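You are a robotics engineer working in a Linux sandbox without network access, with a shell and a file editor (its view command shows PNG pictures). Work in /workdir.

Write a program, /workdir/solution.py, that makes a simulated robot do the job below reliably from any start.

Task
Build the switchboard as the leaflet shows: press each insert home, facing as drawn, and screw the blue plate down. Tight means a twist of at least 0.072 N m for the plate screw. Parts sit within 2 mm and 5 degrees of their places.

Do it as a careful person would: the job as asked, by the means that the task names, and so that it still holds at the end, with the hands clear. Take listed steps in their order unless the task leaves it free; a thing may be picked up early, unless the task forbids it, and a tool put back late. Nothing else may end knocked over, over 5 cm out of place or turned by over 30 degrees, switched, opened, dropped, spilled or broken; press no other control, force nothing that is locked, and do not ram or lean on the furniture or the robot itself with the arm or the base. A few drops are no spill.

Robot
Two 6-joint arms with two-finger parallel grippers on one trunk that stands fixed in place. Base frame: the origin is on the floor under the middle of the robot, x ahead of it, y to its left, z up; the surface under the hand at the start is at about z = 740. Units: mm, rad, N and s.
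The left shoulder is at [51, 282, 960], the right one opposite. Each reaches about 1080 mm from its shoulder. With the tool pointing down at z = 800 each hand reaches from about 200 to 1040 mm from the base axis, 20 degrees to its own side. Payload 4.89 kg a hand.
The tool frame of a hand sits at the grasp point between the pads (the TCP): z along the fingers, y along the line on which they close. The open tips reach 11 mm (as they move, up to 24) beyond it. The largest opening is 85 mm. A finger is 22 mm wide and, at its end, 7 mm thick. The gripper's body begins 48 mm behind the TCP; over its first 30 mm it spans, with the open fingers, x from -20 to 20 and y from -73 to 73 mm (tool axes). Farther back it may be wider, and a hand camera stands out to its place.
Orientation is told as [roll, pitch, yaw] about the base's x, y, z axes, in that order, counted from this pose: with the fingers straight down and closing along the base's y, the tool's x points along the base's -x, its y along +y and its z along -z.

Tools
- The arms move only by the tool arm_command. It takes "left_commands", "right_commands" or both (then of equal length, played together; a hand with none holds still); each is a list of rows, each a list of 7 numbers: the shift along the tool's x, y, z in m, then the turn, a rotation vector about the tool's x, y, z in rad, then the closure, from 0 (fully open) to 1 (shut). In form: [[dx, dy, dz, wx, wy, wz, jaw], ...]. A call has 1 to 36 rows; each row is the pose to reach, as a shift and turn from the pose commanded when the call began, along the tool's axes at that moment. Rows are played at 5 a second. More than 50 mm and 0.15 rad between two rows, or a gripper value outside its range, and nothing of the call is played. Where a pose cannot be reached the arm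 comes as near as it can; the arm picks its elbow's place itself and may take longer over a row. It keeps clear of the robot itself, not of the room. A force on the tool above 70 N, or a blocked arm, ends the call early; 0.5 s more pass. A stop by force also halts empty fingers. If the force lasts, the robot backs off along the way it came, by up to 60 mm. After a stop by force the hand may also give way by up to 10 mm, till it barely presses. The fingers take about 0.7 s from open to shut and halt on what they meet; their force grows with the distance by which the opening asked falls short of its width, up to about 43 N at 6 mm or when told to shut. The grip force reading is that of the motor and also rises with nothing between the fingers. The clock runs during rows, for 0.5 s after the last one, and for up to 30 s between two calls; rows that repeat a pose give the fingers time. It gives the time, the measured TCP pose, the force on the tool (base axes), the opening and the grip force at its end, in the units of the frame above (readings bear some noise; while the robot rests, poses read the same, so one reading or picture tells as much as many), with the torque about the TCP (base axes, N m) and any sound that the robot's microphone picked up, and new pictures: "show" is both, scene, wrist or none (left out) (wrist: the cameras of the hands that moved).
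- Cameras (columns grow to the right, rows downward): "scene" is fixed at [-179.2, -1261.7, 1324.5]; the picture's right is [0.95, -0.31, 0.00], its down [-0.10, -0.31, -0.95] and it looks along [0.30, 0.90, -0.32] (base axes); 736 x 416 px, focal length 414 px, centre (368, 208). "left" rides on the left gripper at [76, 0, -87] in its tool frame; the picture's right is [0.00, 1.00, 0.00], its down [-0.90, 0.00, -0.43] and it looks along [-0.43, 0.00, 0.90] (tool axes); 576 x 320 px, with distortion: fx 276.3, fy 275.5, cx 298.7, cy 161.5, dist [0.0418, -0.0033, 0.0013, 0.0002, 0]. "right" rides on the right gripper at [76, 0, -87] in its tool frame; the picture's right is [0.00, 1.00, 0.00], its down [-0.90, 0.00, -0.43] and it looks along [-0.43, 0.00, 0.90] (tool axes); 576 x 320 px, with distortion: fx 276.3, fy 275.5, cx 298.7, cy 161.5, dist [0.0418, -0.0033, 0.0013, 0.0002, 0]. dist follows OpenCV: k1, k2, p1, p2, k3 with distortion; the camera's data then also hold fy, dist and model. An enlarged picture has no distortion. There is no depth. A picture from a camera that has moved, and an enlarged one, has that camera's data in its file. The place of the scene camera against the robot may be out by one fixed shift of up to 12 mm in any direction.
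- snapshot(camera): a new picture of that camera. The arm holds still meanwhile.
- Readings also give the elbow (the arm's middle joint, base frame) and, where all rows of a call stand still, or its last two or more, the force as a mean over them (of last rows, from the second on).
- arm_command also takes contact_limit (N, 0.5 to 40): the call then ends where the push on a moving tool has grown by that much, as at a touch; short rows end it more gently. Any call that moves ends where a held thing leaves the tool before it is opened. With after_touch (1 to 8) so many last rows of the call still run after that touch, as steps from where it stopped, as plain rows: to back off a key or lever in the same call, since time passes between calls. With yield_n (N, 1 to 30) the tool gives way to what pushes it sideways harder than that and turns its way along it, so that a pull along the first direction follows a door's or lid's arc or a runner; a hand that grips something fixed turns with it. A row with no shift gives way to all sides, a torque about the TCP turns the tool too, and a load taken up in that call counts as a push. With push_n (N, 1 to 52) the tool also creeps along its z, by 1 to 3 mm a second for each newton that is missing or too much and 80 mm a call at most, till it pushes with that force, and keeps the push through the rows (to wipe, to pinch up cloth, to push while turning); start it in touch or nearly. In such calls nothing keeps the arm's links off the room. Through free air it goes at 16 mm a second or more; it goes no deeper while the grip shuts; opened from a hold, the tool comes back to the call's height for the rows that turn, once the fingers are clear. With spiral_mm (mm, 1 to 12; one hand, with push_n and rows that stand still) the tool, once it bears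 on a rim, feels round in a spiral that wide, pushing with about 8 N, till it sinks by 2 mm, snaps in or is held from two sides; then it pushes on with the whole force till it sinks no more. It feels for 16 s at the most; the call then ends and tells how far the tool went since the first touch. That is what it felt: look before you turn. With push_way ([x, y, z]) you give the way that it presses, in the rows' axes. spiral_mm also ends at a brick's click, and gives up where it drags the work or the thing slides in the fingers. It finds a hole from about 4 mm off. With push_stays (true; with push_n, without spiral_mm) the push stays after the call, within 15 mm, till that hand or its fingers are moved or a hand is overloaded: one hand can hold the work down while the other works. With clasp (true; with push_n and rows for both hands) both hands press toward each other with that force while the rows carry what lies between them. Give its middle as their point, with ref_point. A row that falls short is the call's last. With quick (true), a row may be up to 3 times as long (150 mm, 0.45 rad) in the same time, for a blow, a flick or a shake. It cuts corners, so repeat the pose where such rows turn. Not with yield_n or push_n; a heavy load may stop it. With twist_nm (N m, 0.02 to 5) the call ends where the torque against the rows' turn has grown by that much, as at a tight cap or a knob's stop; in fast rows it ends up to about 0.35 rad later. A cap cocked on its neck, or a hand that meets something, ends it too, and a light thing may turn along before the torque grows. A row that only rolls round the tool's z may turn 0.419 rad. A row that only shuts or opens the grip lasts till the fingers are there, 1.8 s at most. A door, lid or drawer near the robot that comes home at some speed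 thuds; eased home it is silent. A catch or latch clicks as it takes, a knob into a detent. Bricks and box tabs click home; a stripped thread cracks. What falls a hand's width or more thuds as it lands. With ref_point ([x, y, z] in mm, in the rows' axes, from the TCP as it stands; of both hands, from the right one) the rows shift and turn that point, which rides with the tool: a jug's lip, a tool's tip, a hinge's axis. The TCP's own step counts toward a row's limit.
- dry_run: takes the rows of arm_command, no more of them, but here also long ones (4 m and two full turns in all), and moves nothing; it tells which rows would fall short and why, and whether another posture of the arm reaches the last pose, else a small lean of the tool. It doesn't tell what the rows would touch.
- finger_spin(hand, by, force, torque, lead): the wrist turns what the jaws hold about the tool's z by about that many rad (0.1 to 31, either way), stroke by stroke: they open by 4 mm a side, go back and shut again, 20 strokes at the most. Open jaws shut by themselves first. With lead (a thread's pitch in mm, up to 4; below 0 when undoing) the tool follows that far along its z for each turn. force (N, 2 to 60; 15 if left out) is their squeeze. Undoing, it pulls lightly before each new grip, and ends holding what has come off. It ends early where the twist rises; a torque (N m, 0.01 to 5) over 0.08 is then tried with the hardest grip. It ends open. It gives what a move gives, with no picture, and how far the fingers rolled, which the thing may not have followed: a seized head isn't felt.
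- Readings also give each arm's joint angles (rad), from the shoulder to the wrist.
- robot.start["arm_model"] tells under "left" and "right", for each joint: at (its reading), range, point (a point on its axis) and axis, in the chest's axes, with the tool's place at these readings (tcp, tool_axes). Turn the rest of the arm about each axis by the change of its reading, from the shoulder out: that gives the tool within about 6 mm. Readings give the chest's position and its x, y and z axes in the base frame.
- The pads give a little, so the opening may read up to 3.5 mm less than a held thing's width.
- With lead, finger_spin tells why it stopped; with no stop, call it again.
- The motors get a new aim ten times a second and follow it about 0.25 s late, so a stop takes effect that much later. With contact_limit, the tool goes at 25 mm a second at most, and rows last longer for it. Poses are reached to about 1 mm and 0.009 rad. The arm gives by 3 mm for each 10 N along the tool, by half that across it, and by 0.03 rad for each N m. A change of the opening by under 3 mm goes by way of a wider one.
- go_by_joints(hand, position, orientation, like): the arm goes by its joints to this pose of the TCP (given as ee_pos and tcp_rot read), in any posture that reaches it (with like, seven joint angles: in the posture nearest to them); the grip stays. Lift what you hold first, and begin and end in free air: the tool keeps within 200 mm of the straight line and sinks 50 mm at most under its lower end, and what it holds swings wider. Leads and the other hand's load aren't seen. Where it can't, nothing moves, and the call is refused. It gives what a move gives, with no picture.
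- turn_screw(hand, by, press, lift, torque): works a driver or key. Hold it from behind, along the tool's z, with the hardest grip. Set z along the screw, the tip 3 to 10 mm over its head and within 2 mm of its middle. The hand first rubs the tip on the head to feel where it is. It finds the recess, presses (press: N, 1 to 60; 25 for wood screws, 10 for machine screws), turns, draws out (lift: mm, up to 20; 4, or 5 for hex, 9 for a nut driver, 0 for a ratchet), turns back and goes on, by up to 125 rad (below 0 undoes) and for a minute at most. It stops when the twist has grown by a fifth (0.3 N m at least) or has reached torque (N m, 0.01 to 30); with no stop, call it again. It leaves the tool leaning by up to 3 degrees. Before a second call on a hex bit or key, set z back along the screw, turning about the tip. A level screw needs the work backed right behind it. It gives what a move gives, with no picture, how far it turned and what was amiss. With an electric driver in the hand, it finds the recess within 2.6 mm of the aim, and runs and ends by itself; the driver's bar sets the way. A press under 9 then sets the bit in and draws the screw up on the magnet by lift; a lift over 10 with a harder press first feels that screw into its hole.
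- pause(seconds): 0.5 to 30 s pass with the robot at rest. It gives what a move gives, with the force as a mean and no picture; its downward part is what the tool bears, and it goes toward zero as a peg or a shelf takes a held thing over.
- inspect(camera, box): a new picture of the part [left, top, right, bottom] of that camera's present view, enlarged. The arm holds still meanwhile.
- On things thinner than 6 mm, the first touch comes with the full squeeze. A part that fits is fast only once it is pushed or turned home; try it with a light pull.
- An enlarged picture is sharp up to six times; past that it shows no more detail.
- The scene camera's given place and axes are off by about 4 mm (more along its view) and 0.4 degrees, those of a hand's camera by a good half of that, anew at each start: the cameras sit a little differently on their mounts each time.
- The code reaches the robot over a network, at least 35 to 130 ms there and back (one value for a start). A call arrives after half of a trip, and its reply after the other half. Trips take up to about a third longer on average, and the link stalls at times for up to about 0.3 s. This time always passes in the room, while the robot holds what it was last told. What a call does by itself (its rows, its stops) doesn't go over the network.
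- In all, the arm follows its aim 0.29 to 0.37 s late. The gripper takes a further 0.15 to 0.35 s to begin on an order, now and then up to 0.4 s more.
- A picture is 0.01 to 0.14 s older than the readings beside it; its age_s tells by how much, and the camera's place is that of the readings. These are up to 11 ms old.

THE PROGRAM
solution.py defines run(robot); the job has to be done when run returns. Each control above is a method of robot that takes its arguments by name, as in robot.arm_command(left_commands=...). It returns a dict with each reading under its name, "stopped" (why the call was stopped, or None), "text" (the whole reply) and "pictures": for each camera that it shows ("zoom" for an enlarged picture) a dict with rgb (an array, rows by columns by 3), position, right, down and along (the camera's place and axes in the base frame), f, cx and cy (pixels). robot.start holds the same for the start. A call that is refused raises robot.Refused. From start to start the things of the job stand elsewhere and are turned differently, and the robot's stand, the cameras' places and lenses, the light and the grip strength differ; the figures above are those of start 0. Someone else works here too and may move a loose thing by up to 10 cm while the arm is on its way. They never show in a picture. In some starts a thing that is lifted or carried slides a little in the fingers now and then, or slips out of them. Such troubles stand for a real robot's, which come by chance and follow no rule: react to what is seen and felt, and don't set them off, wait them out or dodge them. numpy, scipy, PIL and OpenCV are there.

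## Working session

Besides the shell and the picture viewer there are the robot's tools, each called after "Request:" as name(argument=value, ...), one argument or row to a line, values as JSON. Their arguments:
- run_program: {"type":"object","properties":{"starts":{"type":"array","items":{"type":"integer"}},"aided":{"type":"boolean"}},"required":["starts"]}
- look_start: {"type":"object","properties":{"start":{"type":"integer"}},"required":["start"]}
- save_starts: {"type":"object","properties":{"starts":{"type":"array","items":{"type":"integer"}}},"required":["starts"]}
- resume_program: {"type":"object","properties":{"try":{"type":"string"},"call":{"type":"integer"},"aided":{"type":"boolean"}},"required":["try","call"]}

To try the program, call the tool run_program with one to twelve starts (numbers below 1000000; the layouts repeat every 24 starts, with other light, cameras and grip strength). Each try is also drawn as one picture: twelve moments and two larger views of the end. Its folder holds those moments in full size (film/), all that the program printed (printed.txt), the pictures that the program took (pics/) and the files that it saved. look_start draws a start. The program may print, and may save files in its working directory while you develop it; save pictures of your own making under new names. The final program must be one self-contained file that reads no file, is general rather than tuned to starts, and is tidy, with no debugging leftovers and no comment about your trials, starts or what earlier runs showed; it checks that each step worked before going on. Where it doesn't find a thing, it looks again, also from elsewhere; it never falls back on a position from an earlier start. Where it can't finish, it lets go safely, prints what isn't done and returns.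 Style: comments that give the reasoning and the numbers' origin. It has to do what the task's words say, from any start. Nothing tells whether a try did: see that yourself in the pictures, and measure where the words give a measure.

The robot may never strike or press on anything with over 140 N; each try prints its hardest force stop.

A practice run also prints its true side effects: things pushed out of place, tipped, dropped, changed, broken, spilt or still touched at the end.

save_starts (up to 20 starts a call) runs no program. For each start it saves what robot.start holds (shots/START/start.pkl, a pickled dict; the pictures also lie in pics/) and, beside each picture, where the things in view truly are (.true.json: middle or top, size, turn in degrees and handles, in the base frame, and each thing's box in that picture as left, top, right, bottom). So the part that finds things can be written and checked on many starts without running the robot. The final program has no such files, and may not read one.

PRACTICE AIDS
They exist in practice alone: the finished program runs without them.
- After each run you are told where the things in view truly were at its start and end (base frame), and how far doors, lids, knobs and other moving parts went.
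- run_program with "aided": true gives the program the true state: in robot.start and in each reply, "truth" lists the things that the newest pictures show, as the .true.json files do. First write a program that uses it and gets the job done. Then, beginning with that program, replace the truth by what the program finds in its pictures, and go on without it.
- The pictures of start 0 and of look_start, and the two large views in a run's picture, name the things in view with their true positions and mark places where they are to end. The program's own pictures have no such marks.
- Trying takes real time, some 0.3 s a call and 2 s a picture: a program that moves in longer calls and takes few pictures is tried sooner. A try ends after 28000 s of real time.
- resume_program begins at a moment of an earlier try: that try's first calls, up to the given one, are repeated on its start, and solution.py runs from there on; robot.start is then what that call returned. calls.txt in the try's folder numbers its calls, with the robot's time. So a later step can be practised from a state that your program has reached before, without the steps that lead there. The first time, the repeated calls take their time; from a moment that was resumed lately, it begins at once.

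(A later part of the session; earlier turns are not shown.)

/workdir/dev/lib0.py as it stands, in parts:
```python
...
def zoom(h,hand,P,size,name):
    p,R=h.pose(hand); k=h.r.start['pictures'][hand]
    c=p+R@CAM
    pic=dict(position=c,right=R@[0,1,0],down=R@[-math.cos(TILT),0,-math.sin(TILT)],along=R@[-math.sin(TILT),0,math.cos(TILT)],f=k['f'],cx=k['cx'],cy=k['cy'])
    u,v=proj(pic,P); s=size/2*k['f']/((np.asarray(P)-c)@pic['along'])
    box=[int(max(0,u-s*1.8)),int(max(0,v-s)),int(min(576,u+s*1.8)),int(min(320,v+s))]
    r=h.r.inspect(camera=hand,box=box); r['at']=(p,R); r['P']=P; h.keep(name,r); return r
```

```bash
cd /workdir && cat runs/040_*/out.txt | grep -o "heard: [^']*" | sort | uniq -c; sed -n 275,312p runs/040_start162/out.txt | sed 's/\[Plan.*\] ->/->/'| grep -v "  fit" | cut -c1-190; sed -n 385,402p runs/040_start163/out.txt | sed 's/\[Plan.*\] ->/->/'| cut -c1-190; python3 - <<'E'
import cv2,numpy as np,glob
ims=[]
for f in sorted(glob.glob('runs/040_*')):
    p=sorted(glob.glob(f+'/pics/*.png'),key=lambda p:int(p.split('/')[-1].split('_')[0]))
    im=cv2.imread(p[-2]); k=min(480/im.shape[1],360/im.shape[0]); im=cv2.resize(im,None,fx=k,fy=k,interpolation=cv2.INTER_AREA)
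    c=np.zeros((360,480,3),np.uint8); c[:im.shape[0],:im.shape[1]]=im; cv2.putText(c,f[-3:],(5,30),0,1,(0,255,0),2); ims.append(c); print(len(p),p[-2])
while len(ims)%4: ims.append(ims[0]*0)
cv2.imwrite('/tmp/e.png',np.vstack([np.hstack(ims[k:k+4]) for k in (0,4,8)]))
E
```

```text
    120 heard: snap
  626    < push 12 12 -> None tq0.02 [758.9 -43.9 799.3 y-88 l0.10] F[ 0.4  0.  11.1] w45.1  
  629    < push 20 12 -> None tq-0.01 [759.4 -44.1 799.1 y-88 l0.10] F[-1.2  0.2 19.2] w45.1  
  632    < comes_up left -> True 
  635    < check_hold left -> None [ 2.2  0.8 47.9 -0.   5.9 -0.3]
  635    < track_board [v96] -> True (794.6 -73.2 739.5 y-87.5 t0.0)
  639    < track_board [v96 v97] 2 -> True (794.6 -73.3 739.5 y-87.5 t0.0)
  642    < servo (758.5 -43.1 815.4 y-87.8 t174.1) 0.50 0.01 -> None [-0.1  0.2  0.1]
  646    < push 12 12 -> None tq0.01 [758.8 -43.8 799.2 y-88 l0.10] F[ 1.6 -1.7 11. ] w45.1  
  649    < push 12 12 -> None tq-0.02 [758.9 -43.8 799.2 y-88 l0.10] F[ 0.  -0.2 13. ] w45.1  
  652    < push 20 12 -> None tq-0.03 [759.2 -43.9 799.0 y-88 l0.10] F[-1.   0.3 19.9] w45.1  
  654    < comes_up left -> True 
  658    < check_hold left -> None [ 2.2  0.8 47.9 -0.   5.9 -0.3]
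  658    < track_board [v99] -> True (794.4 -73.2 739.4 y-87.5 t0.0)
  662    < track_board [v99 v100] 2 -> True (794.6 -73.3 739.5 y-87.5 t0.0)
  667    < servo (758.4 -43.1 815.3 y-87.8 t174.1) 0.50 0.01 -> None [ 0.3  0.1 -0.1]
  670    < push 12 12 -> None tq0.02 [758.7 -43.5 799.3 y-88 l0.11] F[ 0.6  0.4 10.3] w44.9  
  674    < push 12 12 -> None tq0.00 [758.8 -43.5 799.3 y-88 l0.11] F[ 0.4 -0.4 13.3] w44.9  
  677    < push 20 12 -> None tq0.03 [759.2 -43.6 799.1 y-88 l0.11] F[-0.6  0.3 20.8] w44.9  
  680    < comes_up left -> True 
  681   ! press_in it does not snap in
The cream switch: it does not snap in; trying again.
  681   > recover
  681    > set_down left (780.0 120.0 740.0 y-0.0 t0.0)
  686    fit [v119 v120 v121] regulator (591.1 -50.6 753.8 y-98.7 t0.0) d [-0.   0.1 -0. ] 0.1 g0.97
  686    fit [v119 v120 v121] fuse base (548.7 122.5 754.1 y-99.3 t0.0) d [ 0.1 -0.1  0.3] 0.6 g0.43
  686    fit [v119 v120 v121] main switch (544.2 93.9 754.5 y-98.1 t0.0) d [-0.  -0.1  0.7] 0.5 g0.88
  686    fit [v119 v120 v121] cream switch (540.0 65.2 754.2 y-98.5 t0.0) d [ 0.1 -0.1  0.4] 0.1 g0.85
  686    fit [v119 v120 v121] cream switch (535.6 36.6 754.2 y-99.0 t0.0) d [0.1 0.  0.4] 0.4 g0.94
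  686    fit [v119 v120 v121] cream switch (531.3 8.0 754.1 y-99.2 t0.0) d [0.1 0.1 0.3] 0.6 g0.88
  686    fit [v119 v120 v121] pilot lamp (526.9 -20.6 754.1 y-98.9 t0.0) d [0.1 0.1 0.3] 0.2 g0.85
  686    fit [v119 v120 v121] charging outlet (522.5 -49.2 754.3 y-98.5 t0.0) d [0.  0.2 0.5] 0.1 g0.46
  686    fit [v119 v120 v121] fuse bridge (548.7 122.5 771.7 y-99.1 t0.0) d [ 0.1 -0.1 -0.1] 0.4 g0.95
  686 < faults -> [] 
  686 > install plate [(0.0 0.0 34.0 y-0.0 t0.0)]
  686  > use plate  
  686   < plan plate -> Plan(0.22 left plate(540.6 -357.7 739.6 y0.1 t0.0) w7 [540.6 -357.7 769.1 y0 l0.00] seat(0.0 0.0 34.0 y-0.0 t0.0)) 
  686   > pick Plan(0.22 left plate(540.6 -357.7 739.6 y0.1 t0.0) w7 [540.6 -357.7 769.1 y0 l0.00] seat(0.0 0.0 34.0 y-0.0 t0.0))
  692      rec [v122] plate (540.8 -357.4 739.5 y-0.5 t0.0) d [ 0.3  0.3 -0.1] 0.6 g0.79
  697   ! pick the left arm stopped short (stopped in row 10 (left hand): the force on the tool changed by as much as was asked; the commanded pose now lies on the row's line, as far along a
The plate: the left arm stopped short (stopped in row 10 (left hand): the force on the tool changed by as much as was asked; the commanded pose now lies on the row's line, as far along as th
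  697   > recover
353 runs/040_start145/pics/1520_zoom.png
338 runs/040_start146/pics/1514_zoom.png
384 runs/040_start152/pics/1727_zoom.png
366 runs/040_start153/pics/1688_zoom.png
355 runs/040_start156/pics/1600_zoom.png
342 runs/040_start157/pics/1524_zoom.png
355 runs/040_start162/pics/1636_zoom.png
342 runs/040_start163/pics/1492_zoom.png
358 runs/040_start165/pics/1569_zoom.png
355 runs/040_start167/pics/1577_zoom.png
```

View /tmp/e.png

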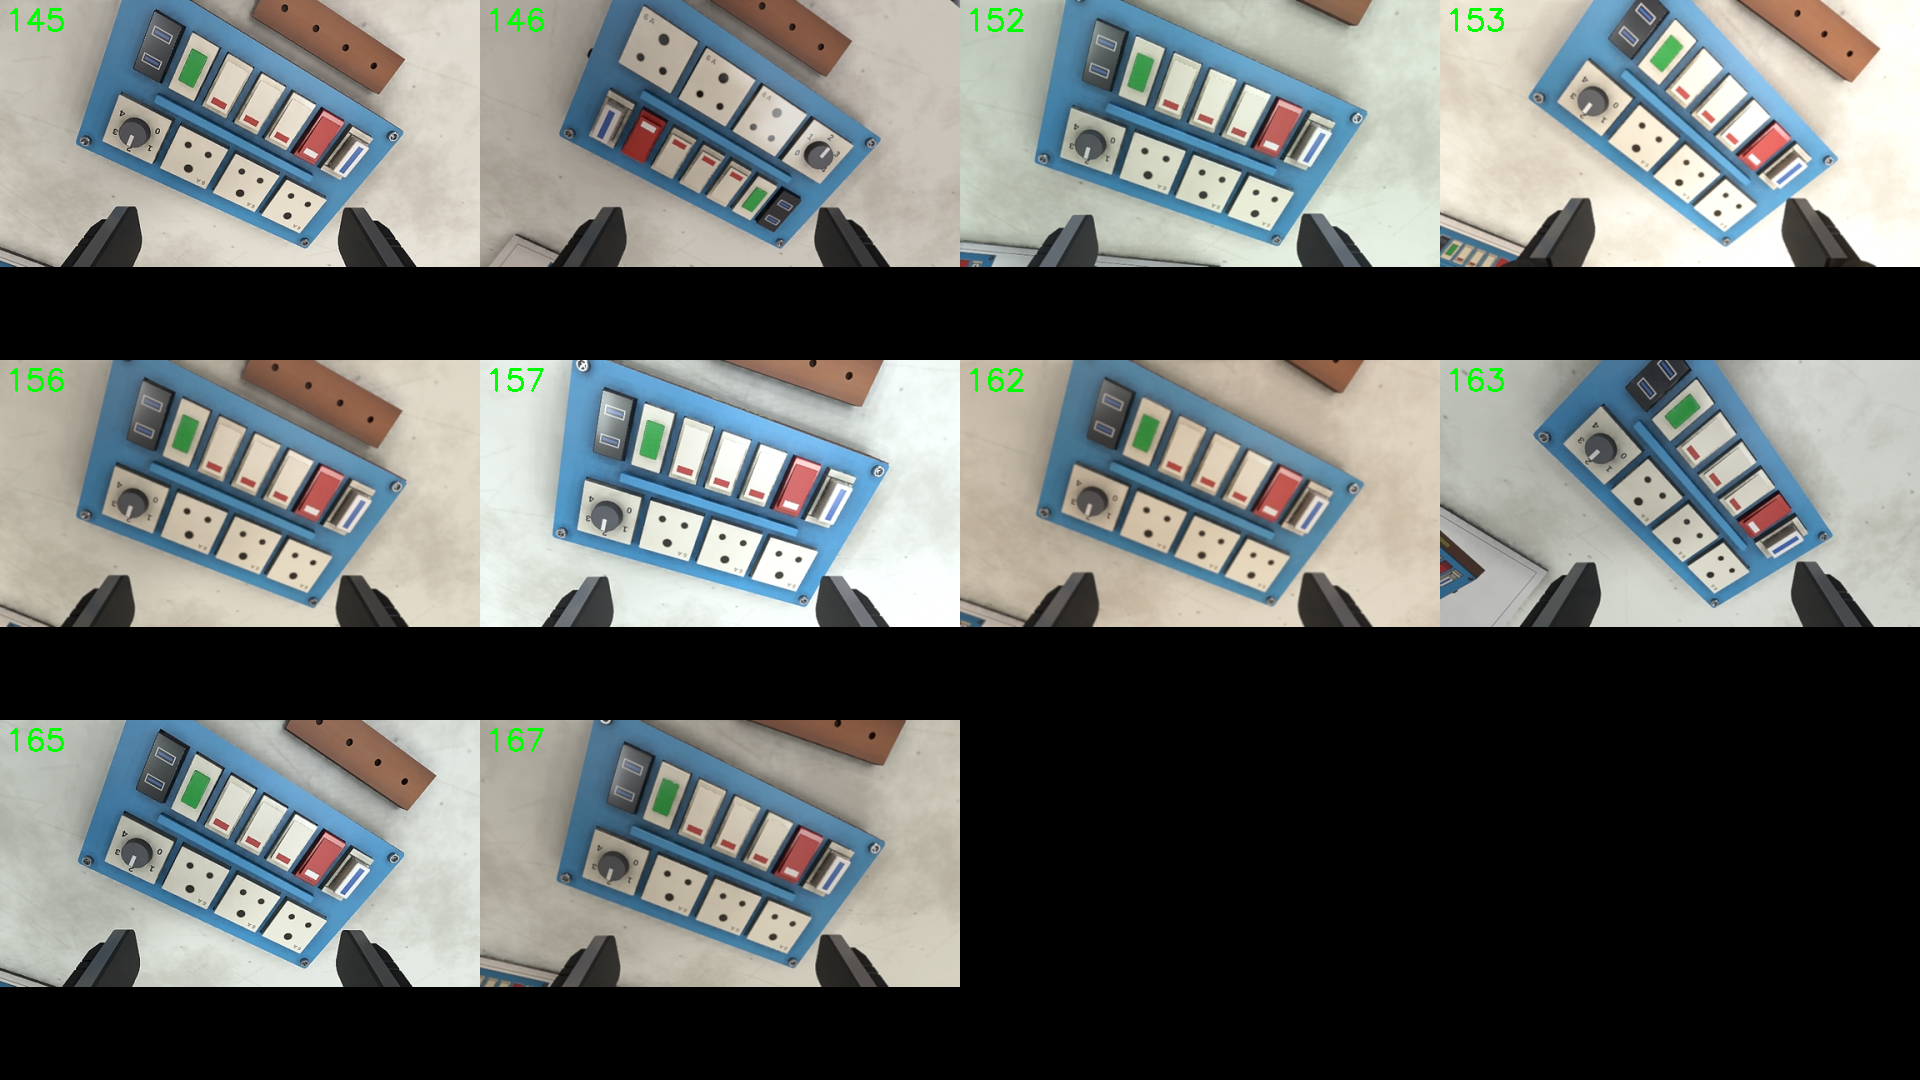

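```bash
cd /workdir && python3 - <<'E'
import cv2,numpy as np,glob
sift=cv2.SIFT_create(4000)
def pics(f): return sorted(glob.glob(f+'/pics/*zoom.png'),key=lambda p:int(p.split('/')[-1].split('_')[0]))
ims=[]
for f in sorted(glob.glob('runs/040_*')):
    p=pics(f)
    row=[cv2.resize(cv2.rotate(cv2.imread(p[k]),cv2.ROTATE_180),(480,267),interpolation=cv2.INTER_AREA) for k in (2,10)]
    cv2.putText(row[0],f[-3:],(5,30),0,1,(0,255,0),2); ims.append(np.hstack(row))
cv2.imwrite('/tmp/e.png',np.vstack([np.hstack(ims[k:k+2]) for k in range(0,10,2)])); print(cv2.imread(p[2]).shape)
E
```

```text
(320, 576, 3)
```

View /tmp/e.png

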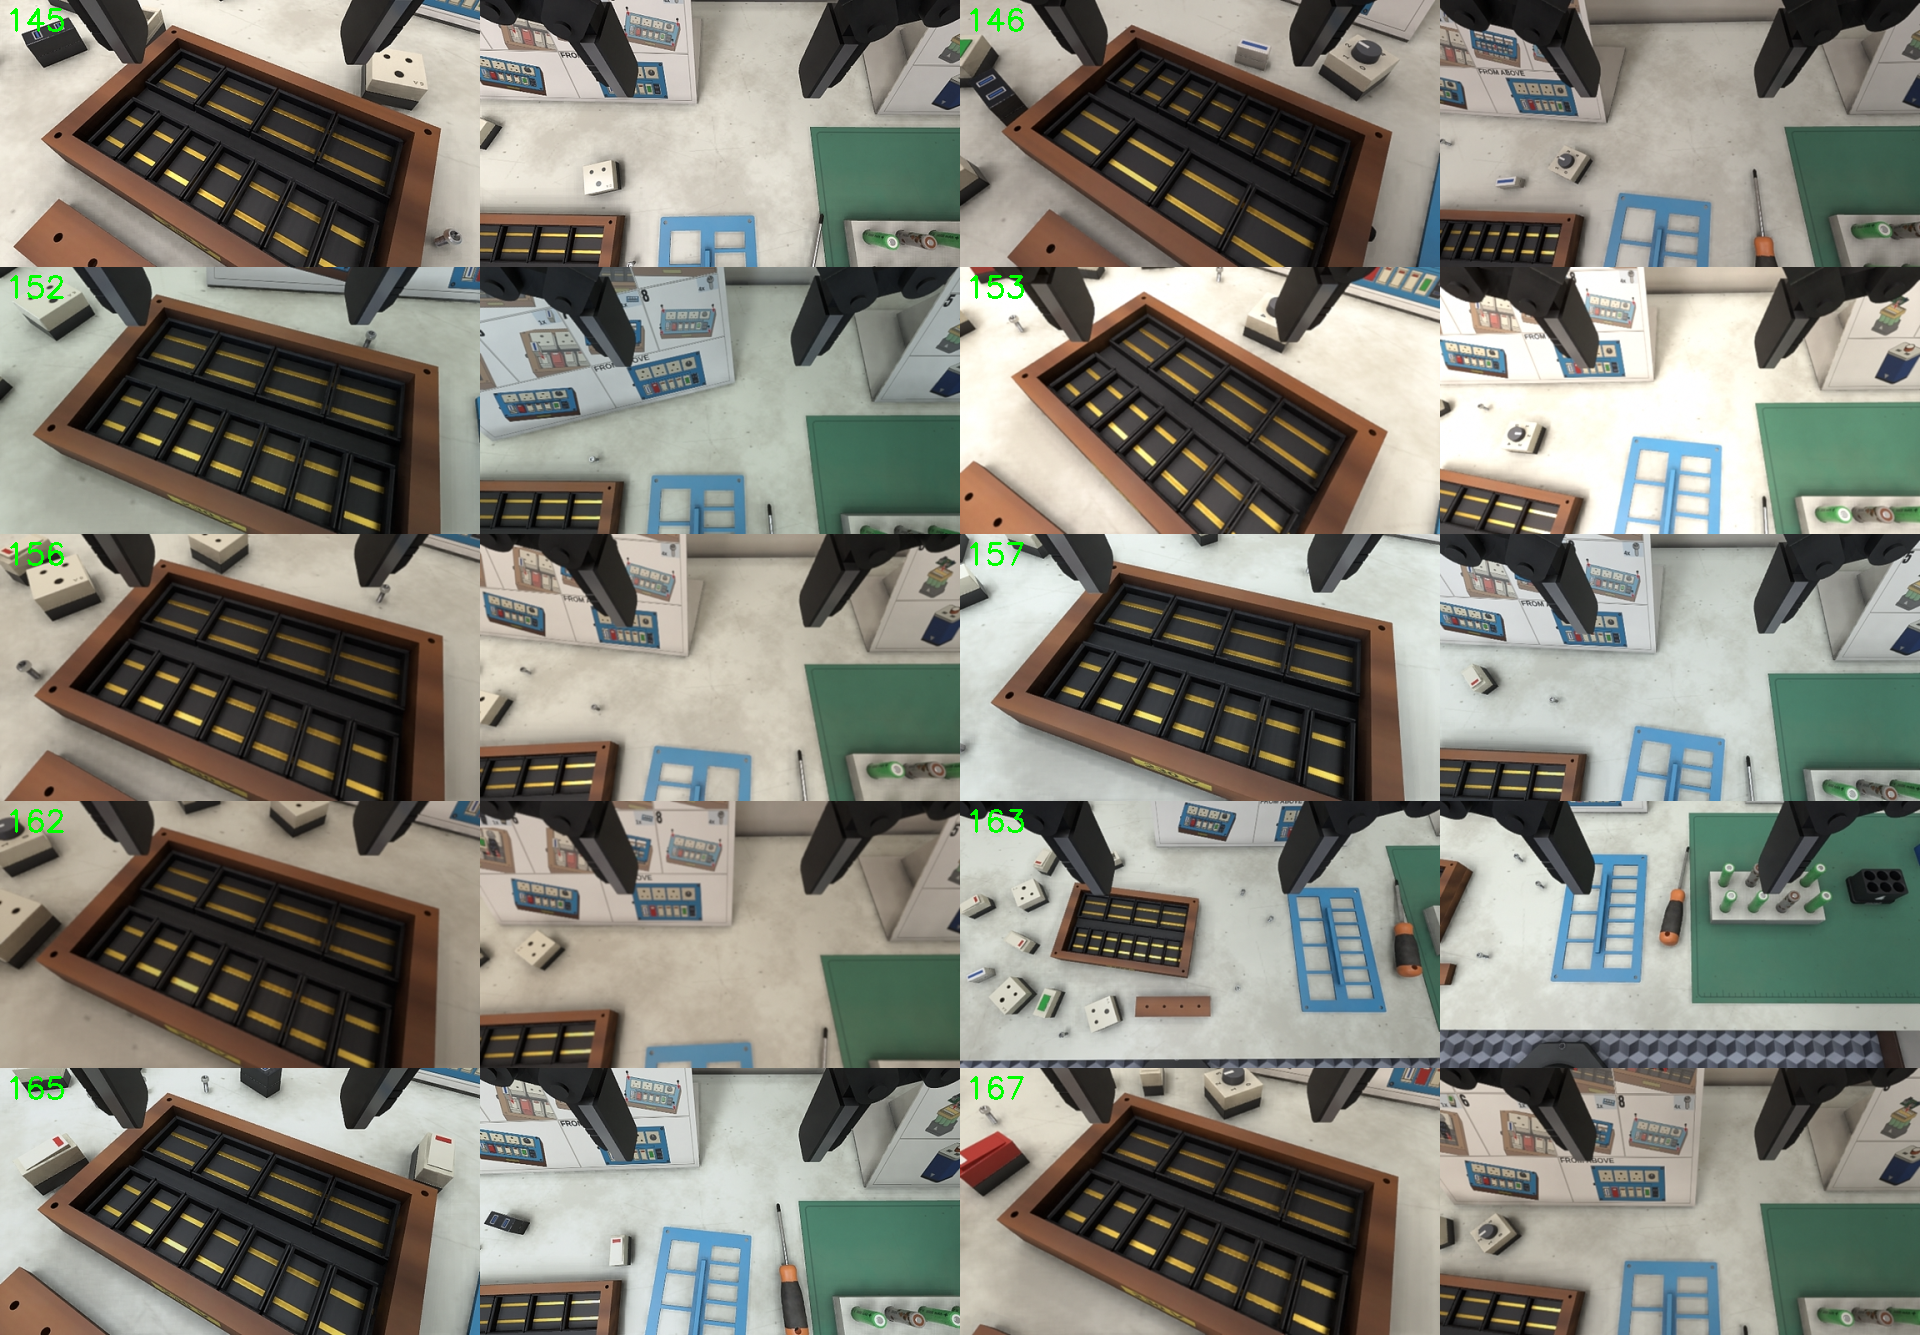

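```bash
cd /workdir && python3 -c "
print([24*k+l for k,l in zip((311,1207,2903,4111,5009,7717,9103,12011,20021,33301),(6,7,10,14,20,4,5,17,22,8))])"
```

```text
[7470, 28975, 69682, 98678, 120236, 185212, 218477, 288281, 480526, 799232]
```

Request:
run_program(
  starts=[7470,28975,69682,98678,120236,185212,218477,288281,480526,799232],
)

```text
start 7470: the program ran to its end; ended at 507 s after 217 calls; force stops 0; side effects: none; picture: runs/041_start7470/film.png
truly, at the start (base frame, mm): wooden switchboard base middle [784.0, -143.0, 757.0], turned -97.0 degrees; blue face plate middle [726.0, -431.0, 746.0], turned 1.0 degrees; three pin socket middle [602.0, -39.0, 755.0], turned -106.0 degrees; three pin socket middle [922.0, -38.0, 755.0], turned 102.0 degrees; three pin socket middle [774.0, 293.0, 755.0], turned 167.0 degrees; iron regulator middle [1056.0, 34.0, 759.0], turned -169.0 degrees; fuse base middle [1023.0, 180.0, 755.0], turned 100.0 degrees; red main switch middle [733.0, 225.0, 757.0], turned 24.0 degrees; cream switch middle [927.0, -165.0, 757.0], turned 46.0 degrees; cream switch middle [631.0, 109.0, 757.0], turned 67.0 degrees; cream switch middle [720.0, 72.0, 757.0], turned 173.0 degrees; green pilot lamp middle [869.0, 60.0, 756.0], turned 42.0 degrees; black charging outlet middle [848.0, 120.0, 755.0], turned -97.0 degrees; white fuse bridge middle [637.0, 39.0, 752.0], turned -47.0 degrees; plate screw middle [568.0, -102.0, 750.0], turned 6.0 degrees; plate screw middle [589.0, 10.0, 750.0], turned 94.0 degrees
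truly, at the end (base frame, mm): wooden switchboard base middle [784.0, -143.0, 757.0], turned -97.0 degrees; blue face plate middle [726.0, -431.0, 746.0], turned 1.0 degrees; three pin socket middle [827.0, -70.0, 769.0], turned -97.0 degrees; three pin socket middle [815.0, -173.0, 769.0], turned -97.0 degrees; three pin socket middle [821.0, -121.0, 769.0], turned -97.0 degrees; iron regulator middle [1093.0, 1.0, 759.0], turned -170.0 degrees; fuse base middle [1023.0, 180.0, 755.0], turned 100.0 degrees; red main switch middle [733.0, 225.0, 757.0], turned 24.0 degrees; cream switch middle [927.0, -165.0, 757.0], turned 46.0 degrees; cream switch middle [631.0, 109.0, 757.0], turned 67.0 degrees; cream switch middle [720.0, 72.0, 757.0], turned 173.0 degrees; green pilot lamp middle [869.0, 60.0, 756.0], turned 42.0 degrees; black charging outlet middle [848.0, 120.0, 755.0], turned -97.0 degrees; white fuse bridge middle [637.0, 39.0, 752.0], turned -47.0 degrees; plate screw middle [568.0, -102.0, 750.0], turned 6.0 degrees; plate screw middle [589.0, 10.0, 750.0], turned 94.0 degrees
390s real, 65s cpu, 150 calls, 69 views
The regulator: the fingers closed to 0 mm, not 45; trying again.
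The regulator: the fingers closed to 0 mm, not 45; trying again.
The regulator: no arm can get at it; trying again.
The regulator: no arm can get at it; trying again.
The regulator: no arm can get at it; trying again.
The regulator: no arm can get at it; trying again.
The regulator: no arm can get at it; trying again.

start 28975: the program ran to its end; ended at 2584 s after 1379 calls; force stops 0; side effects: none; picture: runs/041_start28975/film.png
truly, at the start (base frame, mm): wooden switchboard base middle [820.0, -154.0, 757.0], turned 88.0 degrees; blue face plate middle [783.0, -375.0, 746.0], turned -2.0 degrees; three pin socket middle [687.0, 82.0, 755.0], turned 59.0 degrees; three pin socket middle [860.0, 108.0, 755.0], turned -152.0 degrees; three pin socket middle [966.0, 0.0, 755.0], turned 19.0 degrees; iron regulator middle [809.0, 295.0, 759.0], turned -162.0 degrees; fuse base middle [805.0, 33.0, 755.0], turned 138.0 degrees; red main switch middle [628.0, -207.0, 757.0], turned 1.0 degrees; cream switch middle [686.0, -228.0, 757.0], turned 8.0 degrees; cream switch middle [963.0, -73.0, 757.0], turned -83.0 degrees; cream switch middle [823.0, 207.0, 757.0], turned -66.0 degrees; green pilot lamp middle [761.0, 144.0, 756.0], turned 172.0 degrees; black charging outlet middle [711.0, 222.0, 755.0], turned -59.0 degrees; white fuse bridge middle [637.0, -55.0, 752.0], turned 10.0 degrees; plate screw middle [717.0, -172.0, 750.0], turned 27.0 degrees; plate screw middle [939.0, 114.0, 750.0], turned 54.0 degrees
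truly, at the end (base frame, mm): wooden switchboard base middle [816.0, -152.0, 757.0], turned 87.0 degrees; blue face plate middle [816.0, -152.0, 780.0], turned 87.0 degrees; three pin socket middle [778.0, -228.0, 769.0], turned 88.0 degrees; three pin socket middle [781.0, -177.0, 769.0], turned 88.0 degrees; three pin socket middle [783.0, -125.0, 769.0], turned 88.0 degrees; iron regulator middle [785.0, -73.0, 774.0], turned 87.0 degrees; fuse base middle [846.0, -240.0, 769.0], turned -92.0 degrees; red main switch middle [847.0, -211.0, 771.0], turned 88.0 degrees; cream switch middle [849.0, -182.0, 771.0], turned 87.0 degrees; cream switch middle [851.0, -125.0, 771.0], turned 87.0 degrees; cream switch middle [850.0, -154.0, 771.0], turned 87.0 degrees; green pilot lamp middle [852.0, -96.0, 770.0], turned -92.0 degrees; black charging outlet middle [854.0, -67.0, 769.0], turned -92.0 degrees; white fuse bridge middle [846.0, -240.0, 784.0], turned 87.0 degrees; plate screw middle [877.0, -269.0, 771.0], turned -59.0 degrees; plate screw middle [755.0, -35.0, 771.0], turned 74.0 degrees
2539s real, 96s cpu, 1063 calls, 318 views
The socket: it is not between the fingers; trying again.

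start 69682: the program ran to its end; ended at 2624 s after 1390 calls; force stops 0; side effects: none; picture: runs/041_start69682/film.png
truly, at the start (base frame, mm): wooden switchboard base middle [727.0, -125.0, 757.0], turned -97.0 degrees; blue face plate middle [772.0, -373.0, 746.0], turned 7.0 degrees; three pin socket middle [565.0, 13.0, 755.0], turned -35.0 degrees; three pin socket middle [872.0, 53.0, 755.0], turned 107.0 degrees; three pin socket middle [615.0, 195.0, 755.0], turned 102.0 degrees; iron regulator middle [608.0, 122.0, 759.0], turned -165.0 degrees; fuse base middle [873.0, 281.0, 755.0], turned -109.0 degrees; red main switch middle [718.0, 87.0, 757.0], turned -22.0 degrees; cream switch middle [902.0, -187.0, 757.0], turned 84.0 degrees; cream switch middle [777.0, 142.0, 757.0], turned -147.0 degrees; cream switch middle [683.0, 252.0, 757.0], turned 76.0 degrees; green pilot lamp middle [698.0, 180.0, 756.0], turned -98.0 degrees; black charging outlet middle [786.0, 77.0, 755.0], turned 79.0 degrees; white fuse bridge middle [899.0, 137.0, 752.0], turned -147.0 degrees; plate screw middle [639.0, 58.0, 750.0], turned 110.0 degrees; plate screw middle [886.0, -131.0, 750.0], turned -104.0 degrees
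truly, at the end (base frame, mm): wooden switchboard base middle [718.0, -126.0, 757.0], turned -97.0 degrees; blue face plate middle [718.0, -126.0, 780.0], turned -97.0 degrees; three pin socket middle [755.0, -105.0, 769.0], turned -97.0 degrees; three pin socket middle [748.0, -156.0, 769.0], turned -98.0 degrees; three pin socket middle [762.0, -53.0, 769.0], turned -97.0 degrees; iron regulator middle [741.0, -208.0, 774.0], turned -97.0 degrees; fuse base middle [695.0, -35.0, 769.0], turned 83.0 degrees; red main switch middle [692.0, -64.0, 771.0], turned -97.0 degrees; cream switch middle [680.0, -150.0, 771.0], turned -98.0 degrees; cream switch middle [684.0, -122.0, 771.0], turned -98.0 degrees; cream switch middle [688.0, -93.0, 771.0], turned -97.0 degrees; green pilot lamp middle [676.0, -179.0, 770.0], turned -98.0 degrees; black charging outlet middle [673.0, -208.0, 769.0], turned 83.0 degrees; white fuse bridge middle [695.0, -35.0, 784.0], turned 83.0 degrees; plate screw middle [798.0, -22.0, 771.0], turned 71.0 degrees; plate screw middle [637.0, -230.0, 771.0], turned -124.0 degrees
2617s real, 97s cpu, 1074 calls, 318 views
The screwdriver: it has shifted too far in the fingers; trying again.

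start 98678: the program ran to its end; ended at 2707 s after 1426 calls; force stops 0; side effects: none; picture: runs/041_start98678/film.png
truly, at the start (base frame, mm): wooden switchboard base middle [874.0, -199.0, 757.0], turned -60.0 degrees; blue face plate middle [833.0, -449.0, 746.0], turned 5.0 degrees; three pin socket middle [655.0, 228.0, 755.0], turned 62.0 degrees; three pin socket middle [946.0, 283.0, 755.0], turned -84.0 degrees; three pin socket middle [662.0, 18.0, 755.0], turned 93.0 degrees; iron regulator middle [990.0, 56.0, 759.0], turned 56.0 degrees; fuse base middle [803.0, 230.0, 755.0], turned -13.0 degrees; red main switch middle [738.0, 69.0, 757.0], turned -40.0 degrees; cream switch middle [871.0, 140.0, 757.0], turned -91.0 degrees; cream switch middle [842.0, 34.0, 757.0], turned 148.0 degrees; cream switch middle [762.0, -8.0, 757.0], turned -135.0 degrees; green pilot lamp middle [970.0, -4.0, 756.0], turned -97.0 degrees; black charging outlet middle [674.0, -302.0, 755.0], turned -180.0 degrees; white fuse bridge middle [687.0, 94.0, 752.0], turned -168.0 degrees; plate screw middle [870.0, -24.0, 750.0], turned 61.0 degrees; plate screw middle [630.0, -108.0, 750.0], turned -136.0 degrees
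truly, at the end (base frame, mm): wooden switchboard base middle [862.0, -196.0, 757.0], turned -59.0 degrees; blue face plate middle [862.0, -196.0, 780.0], turned -59.0 degrees; three pin socket middle [850.0, -112.0, 769.0], turned -58.0 degrees; three pin socket middle [904.0, -201.0, 769.0], turned -59.0 degrees; three pin socket middle [877.0, -156.0, 769.0], turned -59.0 degrees; iron regulator middle [931.0, -245.0, 774.0], turned -59.0 degrees; fuse base middle [787.0, -140.0, 769.0], turned -59.0 degrees; red main switch middle [802.0, -164.0, 771.0], turned -59.0 degrees; cream switch middle [848.0, -239.0, 771.0], turned -59.0 degrees; cream switch middle [833.0, -214.0, 771.0], turned -59.0 degrees; cream switch middle [817.0, -189.0, 771.0], turned -58.0 degrees; green pilot lamp middle [863.0, -263.0, 770.0], turned -59.0 degrees; black charging outlet middle [878.0, -288.0, 769.0], turned 122.0 degrees; white fuse bridge middle [787.0, -140.0, 784.0], turned 122.0 degrees; plate screw middle [865.0, -328.0, 771.0], turned 81.0 degrees; plate screw middle [858.0, -64.0, 771.0], turned -118.0 degrees
2778s real, 98s cpu, 1099 calls, 329 views

start 120236: the program ran to its end; ended at 2808 s after 1488 calls; force stops 0; side effects: none; picture: runs/041_start120236/film.png
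truly, at the start (base frame, mm): wooden switchboard base middle [905.0, -203.0, 757.0], turned -162.0 degrees; blue face plate middle [907.0, -429.0, 746.0], turned -4.0 degrees; three pin socket middle [1055.0, 96.0, 755.0], turned -19.0 degrees; three pin socket middle [966.0, 91.0, 755.0], turned -180.0 degrees; three pin socket middle [935.0, 162.0, 755.0], turned -94.0 degrees; iron regulator middle [973.0, 13.0, 759.0], turned 16.0 degrees; fuse base middle [791.0, 199.0, 755.0], turned -110.0 degrees; red main switch middle [794.0, 46.0, 757.0], turned -30.0 degrees; cream switch middle [876.0, -37.0, 757.0], turned -95.0 degrees; cream switch middle [787.0, -45.0, 757.0], turned -171.0 degrees; cream switch middle [808.0, 271.0, 757.0], turned 152.0 degrees; green pilot lamp middle [859.0, 191.0, 756.0], turned 66.0 degrees; black charging outlet middle [726.0, 263.0, 755.0], turned -154.0 degrees; white fuse bridge middle [1055.0, -51.0, 752.0], turned 71.0 degrees; plate screw middle [911.0, 84.0, 750.0], turned -25.0 degrees; plate screw middle [739.0, 22.0, 750.0], turned -168.0 degrees
truly, at the end (base frame, mm): wooden switchboard base middle [893.0, -197.0, 757.0], turned -161.0 degrees; blue face plate middle [893.0, -198.0, 780.0], turned -161.0 degrees; three pin socket middle [880.0, -238.0, 769.0], turned -161.0 degrees; three pin socket middle [929.0, -221.0, 769.0], turned -161.0 degrees; three pin socket middle [978.0, -204.0, 769.0], turned -161.0 degrees; iron regulator middle [831.0, -255.0, 774.0], turned -161.0 degrees; fuse base middle [965.0, -137.0, 769.0], turned -161.0 degrees; red main switch middle [937.0, -146.0, 771.0], turned -162.0 degrees; cream switch middle [882.0, -165.0, 771.0], turned -162.0 degrees; cream switch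 middle [910.0, -156.0, 771.0], turned -161.0 degrees; cream switch middle [855.0, -175.0, 771.0], turned -161.0 degrees; green pilot lamp middle [827.0, -184.0, 770.0], turned 19.0 degrees; black charging outlet middle [800.0, -194.0, 769.0], turned -161.0 degrees; white fuse bridge middle [965.0, -137.0, 784.0], turned 19.0 degrees; plate screw middle [1023.0, -223.0, 771.0], turned -86.0 degrees; plate screw middle [980.0, -98.0, 771.0], turned 133.0 degrees
2771s real, 96s cpu, 1155 calls, 335 views
The socket: it is not where it was seen; trying again.

start 185212: the program ran to its end; ended at 3398 s after 1718 calls; force stops 0; side effects: none; picture: runs/041_start185212/film.png
truly, at the start (base frame, mm): wooden switchboard base middle [582.0, -95.0, 757.0], turned -93.0 degrees; blue face plate middle [589.0, -313.0, 746.0], turned 0.0 degrees; three pin socket middle [716.0, 106.0, 755.0], turned 170.0 degrees; three pin socket middle [487.0, 231.0, 755.0], turned -123.0 degrees; three pin socket middle [780.0, 293.0, 755.0], turned -162.0 degrees; iron regulator middle [445.0, 325.0, 759.0], turned 127.0 degrees; fuse base middle [711.0, -56.0, 755.0], turned 127.0 degrees; red main switch middle [394.0, 244.0, 757.0], turned -29.0 degrees; cream switch middle [390.0, -254.0, 757.0], turned 4.0 degrees; cream switch middle [389.0, 66.0, 757.0], turned 122.0 degrees; cream switch middle [650.0, 83.0, 757.0], turned -131.0 degrees; green pilot lamp middle [543.0, 309.0, 756.0], turned 149.0 degrees; black charging outlet middle [588.0, 197.0, 755.0], turned 12.0 degrees; white fuse bridge middle [494.0, 141.0, 752.0], turned -122.0 degrees; plate screw middle [467.0, -145.0, 750.0], turned -164.0 degrees; plate screw middle [578.0,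 137.0, 750.0], turned -165.0 degrees
truly, at the end (base frame, mm): wooden switchboard base middle [578.0, -87.0, 757.0], turned -92.0 degrees; blue face plate middle [578.0, -87.0, 780.0], turned -92.0 degrees; three pin socket middle [611.0, -114.0, 769.0], turned -92.0 degrees; three pin socket middle [615.0, -10.0, 769.0], turned -92.0 degrees; three pin socket middle [613.0, -62.0, 769.0], turned -92.0 degrees; iron regulator middle [610.0, -166.0, 774.0], turned -92.0 degrees; fuse base middle [547.0, 1.0, 769.0], turned 88.0 degrees; red main switch middle [546.0, -28.0, 771.0], turned -92.0 degrees; cream switch middle [545.0, -57.0, 771.0], turned -92.0 degrees; cream switch middle [544.0, -86.0, 771.0], turned -92.0 degrees; cream switch middle [543.0, -115.0, 771.0], turned -92.0 degrees; green pilot lamp middle [542.0, -144.0, 770.0], turned 88.0 degrees; black charging outlet middle [541.0, -173.0, 769.0], turned -92.0 degrees; white fuse bridge middle [547.0, 1.0, 784.0], turned 88.0 degrees; plate screw middle [648.0, 25.0, 771.0], turned -124.0 degrees; plate screw middle [640.0, -203.0, 771.0], turned 136.0 degrees
3300s real, 141s cpu, 1310 calls, 410 views
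The socket: it is not between the fingers; trying again.
The main switch: it slipped out of the fingers; trying again.
While getting clear: the right arm stopped short ()
The screwdriver: it slipped out of the fingers; trying again.
The screwdriver: it slipped out of the fingers; trying again.
The screwdriver: it is working out of the fingers; trying again.
The screwdriver: it is working out of the fingers; trying again.

start 218477: the program ran to its end; ended at 2735 s after 1473 calls; force stops 0; side effects: none; picture: runs/041_start218477/film.png
truly, at the start (base frame, mm): wooden switchboard base middle [805.0, -52.0, 757.0], turned -98.0 degrees; blue face plate middle [797.0, -284.0, 746.0], turned 2.0 degrees; three pin socket middle [978.0, 13.0, 755.0], turned -78.0 degrees; three pin socket middle [650.0, 407.0, 755.0], turned 23.0 degrees; three pin socket middle [786.0, 355.0, 755.0], turned 19.0 degrees; iron regulator middle [884.0, 131.0, 759.0], turned 68.0 degrees; fuse base middle [801.0, 184.0, 755.0], turned 147.0 degrees; red main switch middle [667.0, 170.0, 757.0], turned 75.0 degrees; cream switch middle [779.0, 434.0, 757.0], turned -121.0 degrees; cream switch middle [813.0, 125.0, 757.0], turned 70.0 degrees; cream switch middle [650.0, 332.0, 757.0], turned 130.0 degrees; green pilot lamp middle [662.0, 260.0, 756.0], turned 114.0 degrees; black charging outlet middle [947.0, 296.0, 755.0], turned -138.0 degrees; white fuse bridge middle [716.0, 188.0, 752.0], turned -9.0 degrees; plate screw middle [742.0, 139.0, 750.0], turned 0.0 degrees; plate screw middle [953.0, -45.0, 750.0], turned 64.0 degrees
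truly, at the end (base frame, mm): wooden switchboard base middle [794.0, -33.0, 757.0], turned -99.0 degrees; blue face plate middle [794.0, -34.0, 780.0], turned -99.0 degrees; three pin socket middle [823.0, -64.0, 769.0], turned -99.0 degrees; three pin socket middle [839.0, 38.0, 769.0], turned -99.0 degrees; three pin socket middle [831.0, -13.0, 769.0], turned -99.0 degrees; iron regulator middle [815.0, -116.0, 774.0], turned -99.0 degrees; fuse base middle [774.0, 58.0, 769.0], turned 81.0 degrees; red main switch middle [769.0, 29.0, 771.0], turned -99.0 degrees; cream switch middle [765.0, 1.0, 771.0], turned -99.0 degrees; cream switch middle [760.0, -28.0, 771.0], turned -99.0 degrees; cream switch middle [755.0, -57.0, 771.0], turned -99.0 degrees; green pilot lamp middle [751.0, -85.0, 770.0], turned 81.0 degrees; black charging outlet middle [746.0, -114.0, 769.0], turned 81.0 degrees; white fuse bridge middle [774.0, 58.0, 784.0], turned -99.0 degrees; plate screw middle [711.0, -135.0, 771.0], turned -38.0 degrees; plate screw middle [877.0, 69.0, 771.0], turned 34.0 degrees
2764s real, 113s cpu, 1133 calls, 342 views
The screwdriver: the right arm stopped short (stopped in row 6 (right hand): the

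start 288281: the program ran to its end; ended at 2610 s after 1416 calls; force stops 0; side effects: none; picture: runs/041_start288281/film.png
truly, at the start (base frame, mm): wooden switchboard base middle [807.0, -100.0, 757.0], turned -85.0 degrees; blue face plate middle [848.0, -347.0, 746.0], turned -7.0 degrees; three pin socket middle [682.0, 104.0, 755.0], turned 165.0 degrees; three pin socket middle [862.0, 102.0, 755.0], turned 60.0 degrees; three pin socket middle [955.0, -82.0, 755.0], turned -15.0 degrees; iron regulator middle [764.0, 86.0, 759.0], turned -142.0 degrees; fuse base middle [747.0, 334.0, 755.0], turned -62.0 degrees; red main switch middle [634.0, -175.0, 757.0], turned -9.0 degrees; cream switch middle [709.0, 179.0, 757.0], turned 6.0 degrees; cream switch middle [1016.0, 141.0, 757.0], turned 158.0 degrees; cream switch middle [819.0, 330.0, 757.0], turned -173.0 degrees; green pilot lamp middle [652.0, 301.0, 756.0], turned 134.0 degrees; black charging outlet middle [984.0, 57.0, 755.0], turned -143.0 degrees; white fuse bridge middle [899.0, 162.0, 752.0], turned 119.0 degrees; plate screw middle [778.0, 199.0, 750.0], turned -164.0 degrees; plate screw middle [622.0, -74.0, 750.0], turned 73.0 degrees
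truly, at the end (base frame, mm): wooden switchboard base middle [803.0, -100.0, 757.0], turned -85.0 degrees; blue face plate middle [803.0, -100.0, 780.0], turned -84.0 degrees; three pin socket middle [830.0, -19.0, 769.0], turned -85.0 degrees; three pin socket middle [835.0, -71.0, 769.0], turned -85.0 degrees; three pin socket middle [840.0, -123.0, 769.0], turned -84.0 degrees; iron regulator middle [844.0, -174.0, 774.0], turned -84.0 degrees; fuse base middle [761.0, -17.0, 769.0], turned -85.0 degrees; red main switch middle [764.0, -45.0, 771.0], turned -84.0 degrees; cream switch middle [767.0, -74.0, 771.0], turned -85.0 degrees; cream switch middle [772.0, -132.0, 771.0], turned -85.0 degrees; cream switch middle [769.0, -103.0, 771.0], turned -84.0 degrees; green pilot lamp middle [775.0, -161.0, 770.0], turned 95.0 degrees; black charging outlet middle [778.0, -190.0, 769.0], turned -85.0 degrees; white fuse bridge middle [761.0, -17.0, 784.0], turned 95.0 degrees; plate screw middle [858.0, 20.0, 771.0], turned -150.0 degrees; plate screw middle [727.0, 7.0, 771.0], turned 152.0 degrees
2704s real, 143s cpu, 1090 calls, 328 views
The screw: the fingers closed to 9 mm, not 5; trying again.

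start 480526: the program ran to its end; ended at 3413 s after 1738 calls; force stops 0; side effects: none; picture: runs/041_start480526/film.png
truly, at the start (base frame, mm): wooden switchboard base middle [840.0, -106.0, 757.0], turned -85.0 degrees; blue face plate middle [737.0, -338.0, 746.0], turned -3.0 degrees; three pin socket middle [944.0, 260.0, 755.0], turned -120.0 degrees; three pin socket middle [618.0, 281.0, 755.0], turned 96.0 degrees; three pin socket middle [715.0, 93.0, 755.0], turned 88.0 degrees; iron regulator middle [924.0, 80.0, 759.0], turned -141.0 degrees; fuse base middle [1017.0, 209.0, 755.0], turned 67.0 degrees; red main switch middle [650.0, 84.0, 757.0], turned 32.0 degrees; cream switch middle [711.0, 19.0, 757.0], turned 97.0 degrees; cream switch middle [853.0, 75.0, 757.0], turned -16.0 degrees; cream switch middle [609.0, 209.0, 757.0], turned 134.0 degrees; green pilot lamp middle [717.0, -64.0, 756.0], turned 177.0 degrees; black charging outlet middle [638.0, -181.0, 755.0], turned 136.0 degrees; white fuse bridge middle [775.0, 249.0, 752.0], turned 53.0 degrees; plate screw middle [745.0, 210.0, 750.0], turned -36.0 degrees; plate screw middle [615.0, 37.0, 750.0], turned -52.0 degrees
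truly, at the end (base frame, mm): wooden switchboard base middle [835.0, -110.0, 757.0], turned -84.0 degrees; blue face plate middle [836.0, -110.0, 780.0], turned -84.0 degrees; three pin socket middle [872.0, -133.0, 769.0], turned -84.0 degrees; three pin socket middle [862.0, -29.0, 769.0], turned -84.0 degrees; three pin socket middle [867.0, -81.0, 769.0], turned -85.0 degrees; iron regulator middle [877.0, -184.0, 774.0], turned -84.0 degrees; fuse base middle [793.0, -27.0, 769.0], turned 96.0 degrees; red main switch middle [796.0, -56.0, 771.0], turned -84.0 degrees; cream switch middle [804.0, -142.0, 771.0], turned -84.0 degrees; cream switch middle [799.0, -84.0, 771.0], turned -85.0 degrees; cream switch middle [802.0, -113.0, 771.0], turned -85.0 degrees; green pilot lamp middle [807.0, -171.0, 770.0], turned -84.0 degrees; black charging outlet middle [810.0, -200.0, 769.0], turned -84.0 degrees; white fuse bridge middle [793.0, -27.0, 784.0], turned -84.0 degrees; plate screw middle [890.0, 10.0, 771.0], turned -86.0 degrees; plate screw middle [912.0, -217.0, 771.0], turned -159.0 degrees
3189s real, 164s cpu, 1328 calls, 412 views
The socket: it slipped out of the fingers; trying again.
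The socket: it is not between the fingers; trying again.
The socket: it slipped out of the fingers; trying again.
The fuse base: it is not where it was seen; trying again.
The fuse base: it is not where it was seen; trying again.
The screw: the fingers closed to 9 mm, not 5; trying again.
While getting clear: it slipped out of the fingers

start 799232: the program ran to its end; ended at 2612 s after 1384 calls; force stops 0; side effects: none; picture: runs/041_start799232/film.png
truly, at the start (base frame, mm): wooden switchboard base middle [685.0, -190.0, 757.0], turned -91.0 degrees; blue face plate middle [645.0, -430.0, 746.0], turned 0.0 degrees; three pin socket middle [727.0, 32.0, 755.0], turned 166.0 degrees; three pin socket middle [780.0, 171.0, 755.0], turned 87.0 degrees; three pin socket middle [606.0, 291.0, 755.0], turned -4.0 degrees; iron regulator middle [597.0, 87.0, 759.0], turned 100.0 degrees; fuse base middle [622.0, 22.0, 755.0], turned 92.0 degrees; red main switch middle [838.0, 79.0, 757.0], turned 134.0 degrees; cream switch middle [878.0, 14.0, 757.0], turned -26.0 degrees; cream switch middle [929.0, 111.0, 757.0], turned -8.0 degrees; cream switch middle [641.0, 152.0, 757.0], turned -53.0 degrees; green pilot lamp middle [857.0, 278.0, 756.0], turned -91.0 degrees; black charging outlet middle [550.0, -272.0, 755.0], turned 108.0 degrees; white fuse bridge middle [493.0, 61.0, 752.0], turned -7.0 degrees; plate screw middle [579.0, -192.0, 750.0], turned 24.0 degrees; plate screw middle [790.0, 20.0, 750.0], turned 151.0 degrees
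truly, at the end (base frame, mm): wooden switchboard base middle [675.0, -189.0, 757.0], turned -89.0 degrees; blue face plate middle [676.0, -190.0, 780.0], turned -89.0 degrees; three pin socket middle [708.0, -111.0, 769.0], turned -89.0 degrees; three pin socket middle [710.0, -215.0, 769.0], turned -89.0 degrees; three pin socket middle [709.0, -163.0, 769.0], turned -89.0 degrees; iron regulator middle [711.0, -267.0, 774.0], turned -89.0 degrees; fuse base middle [640.0, -103.0, 769.0], turned 91.0 degrees; red main switch middle [641.0, -132.0, 771.0], turned -90.0 degrees; cream switch middle [642.0, -219.0, 771.0], turned -89.0 degrees; cream switch middle [641.0, -190.0, 771.0], turned -89.0 degrees; cream switch middle [641.0, -161.0, 771.0], turned -89.0 degrees; green pilot lamp middle [642.0, -248.0, 770.0], turned 91.0 degrees; black charging outlet middle [643.0, -277.0, 769.0], turned 91.0 degrees; white fuse bridge middle [640.0, -103.0, 784.0], turned -90.0 degrees; plate screw middle [743.0, -302.0, 771.0], turned -65.0 degrees; plate screw middle [611.0, -304.0, 771.0], turned 137.0 degrees
2573s real, 101s cpu, 1072 calls, 314 views
```

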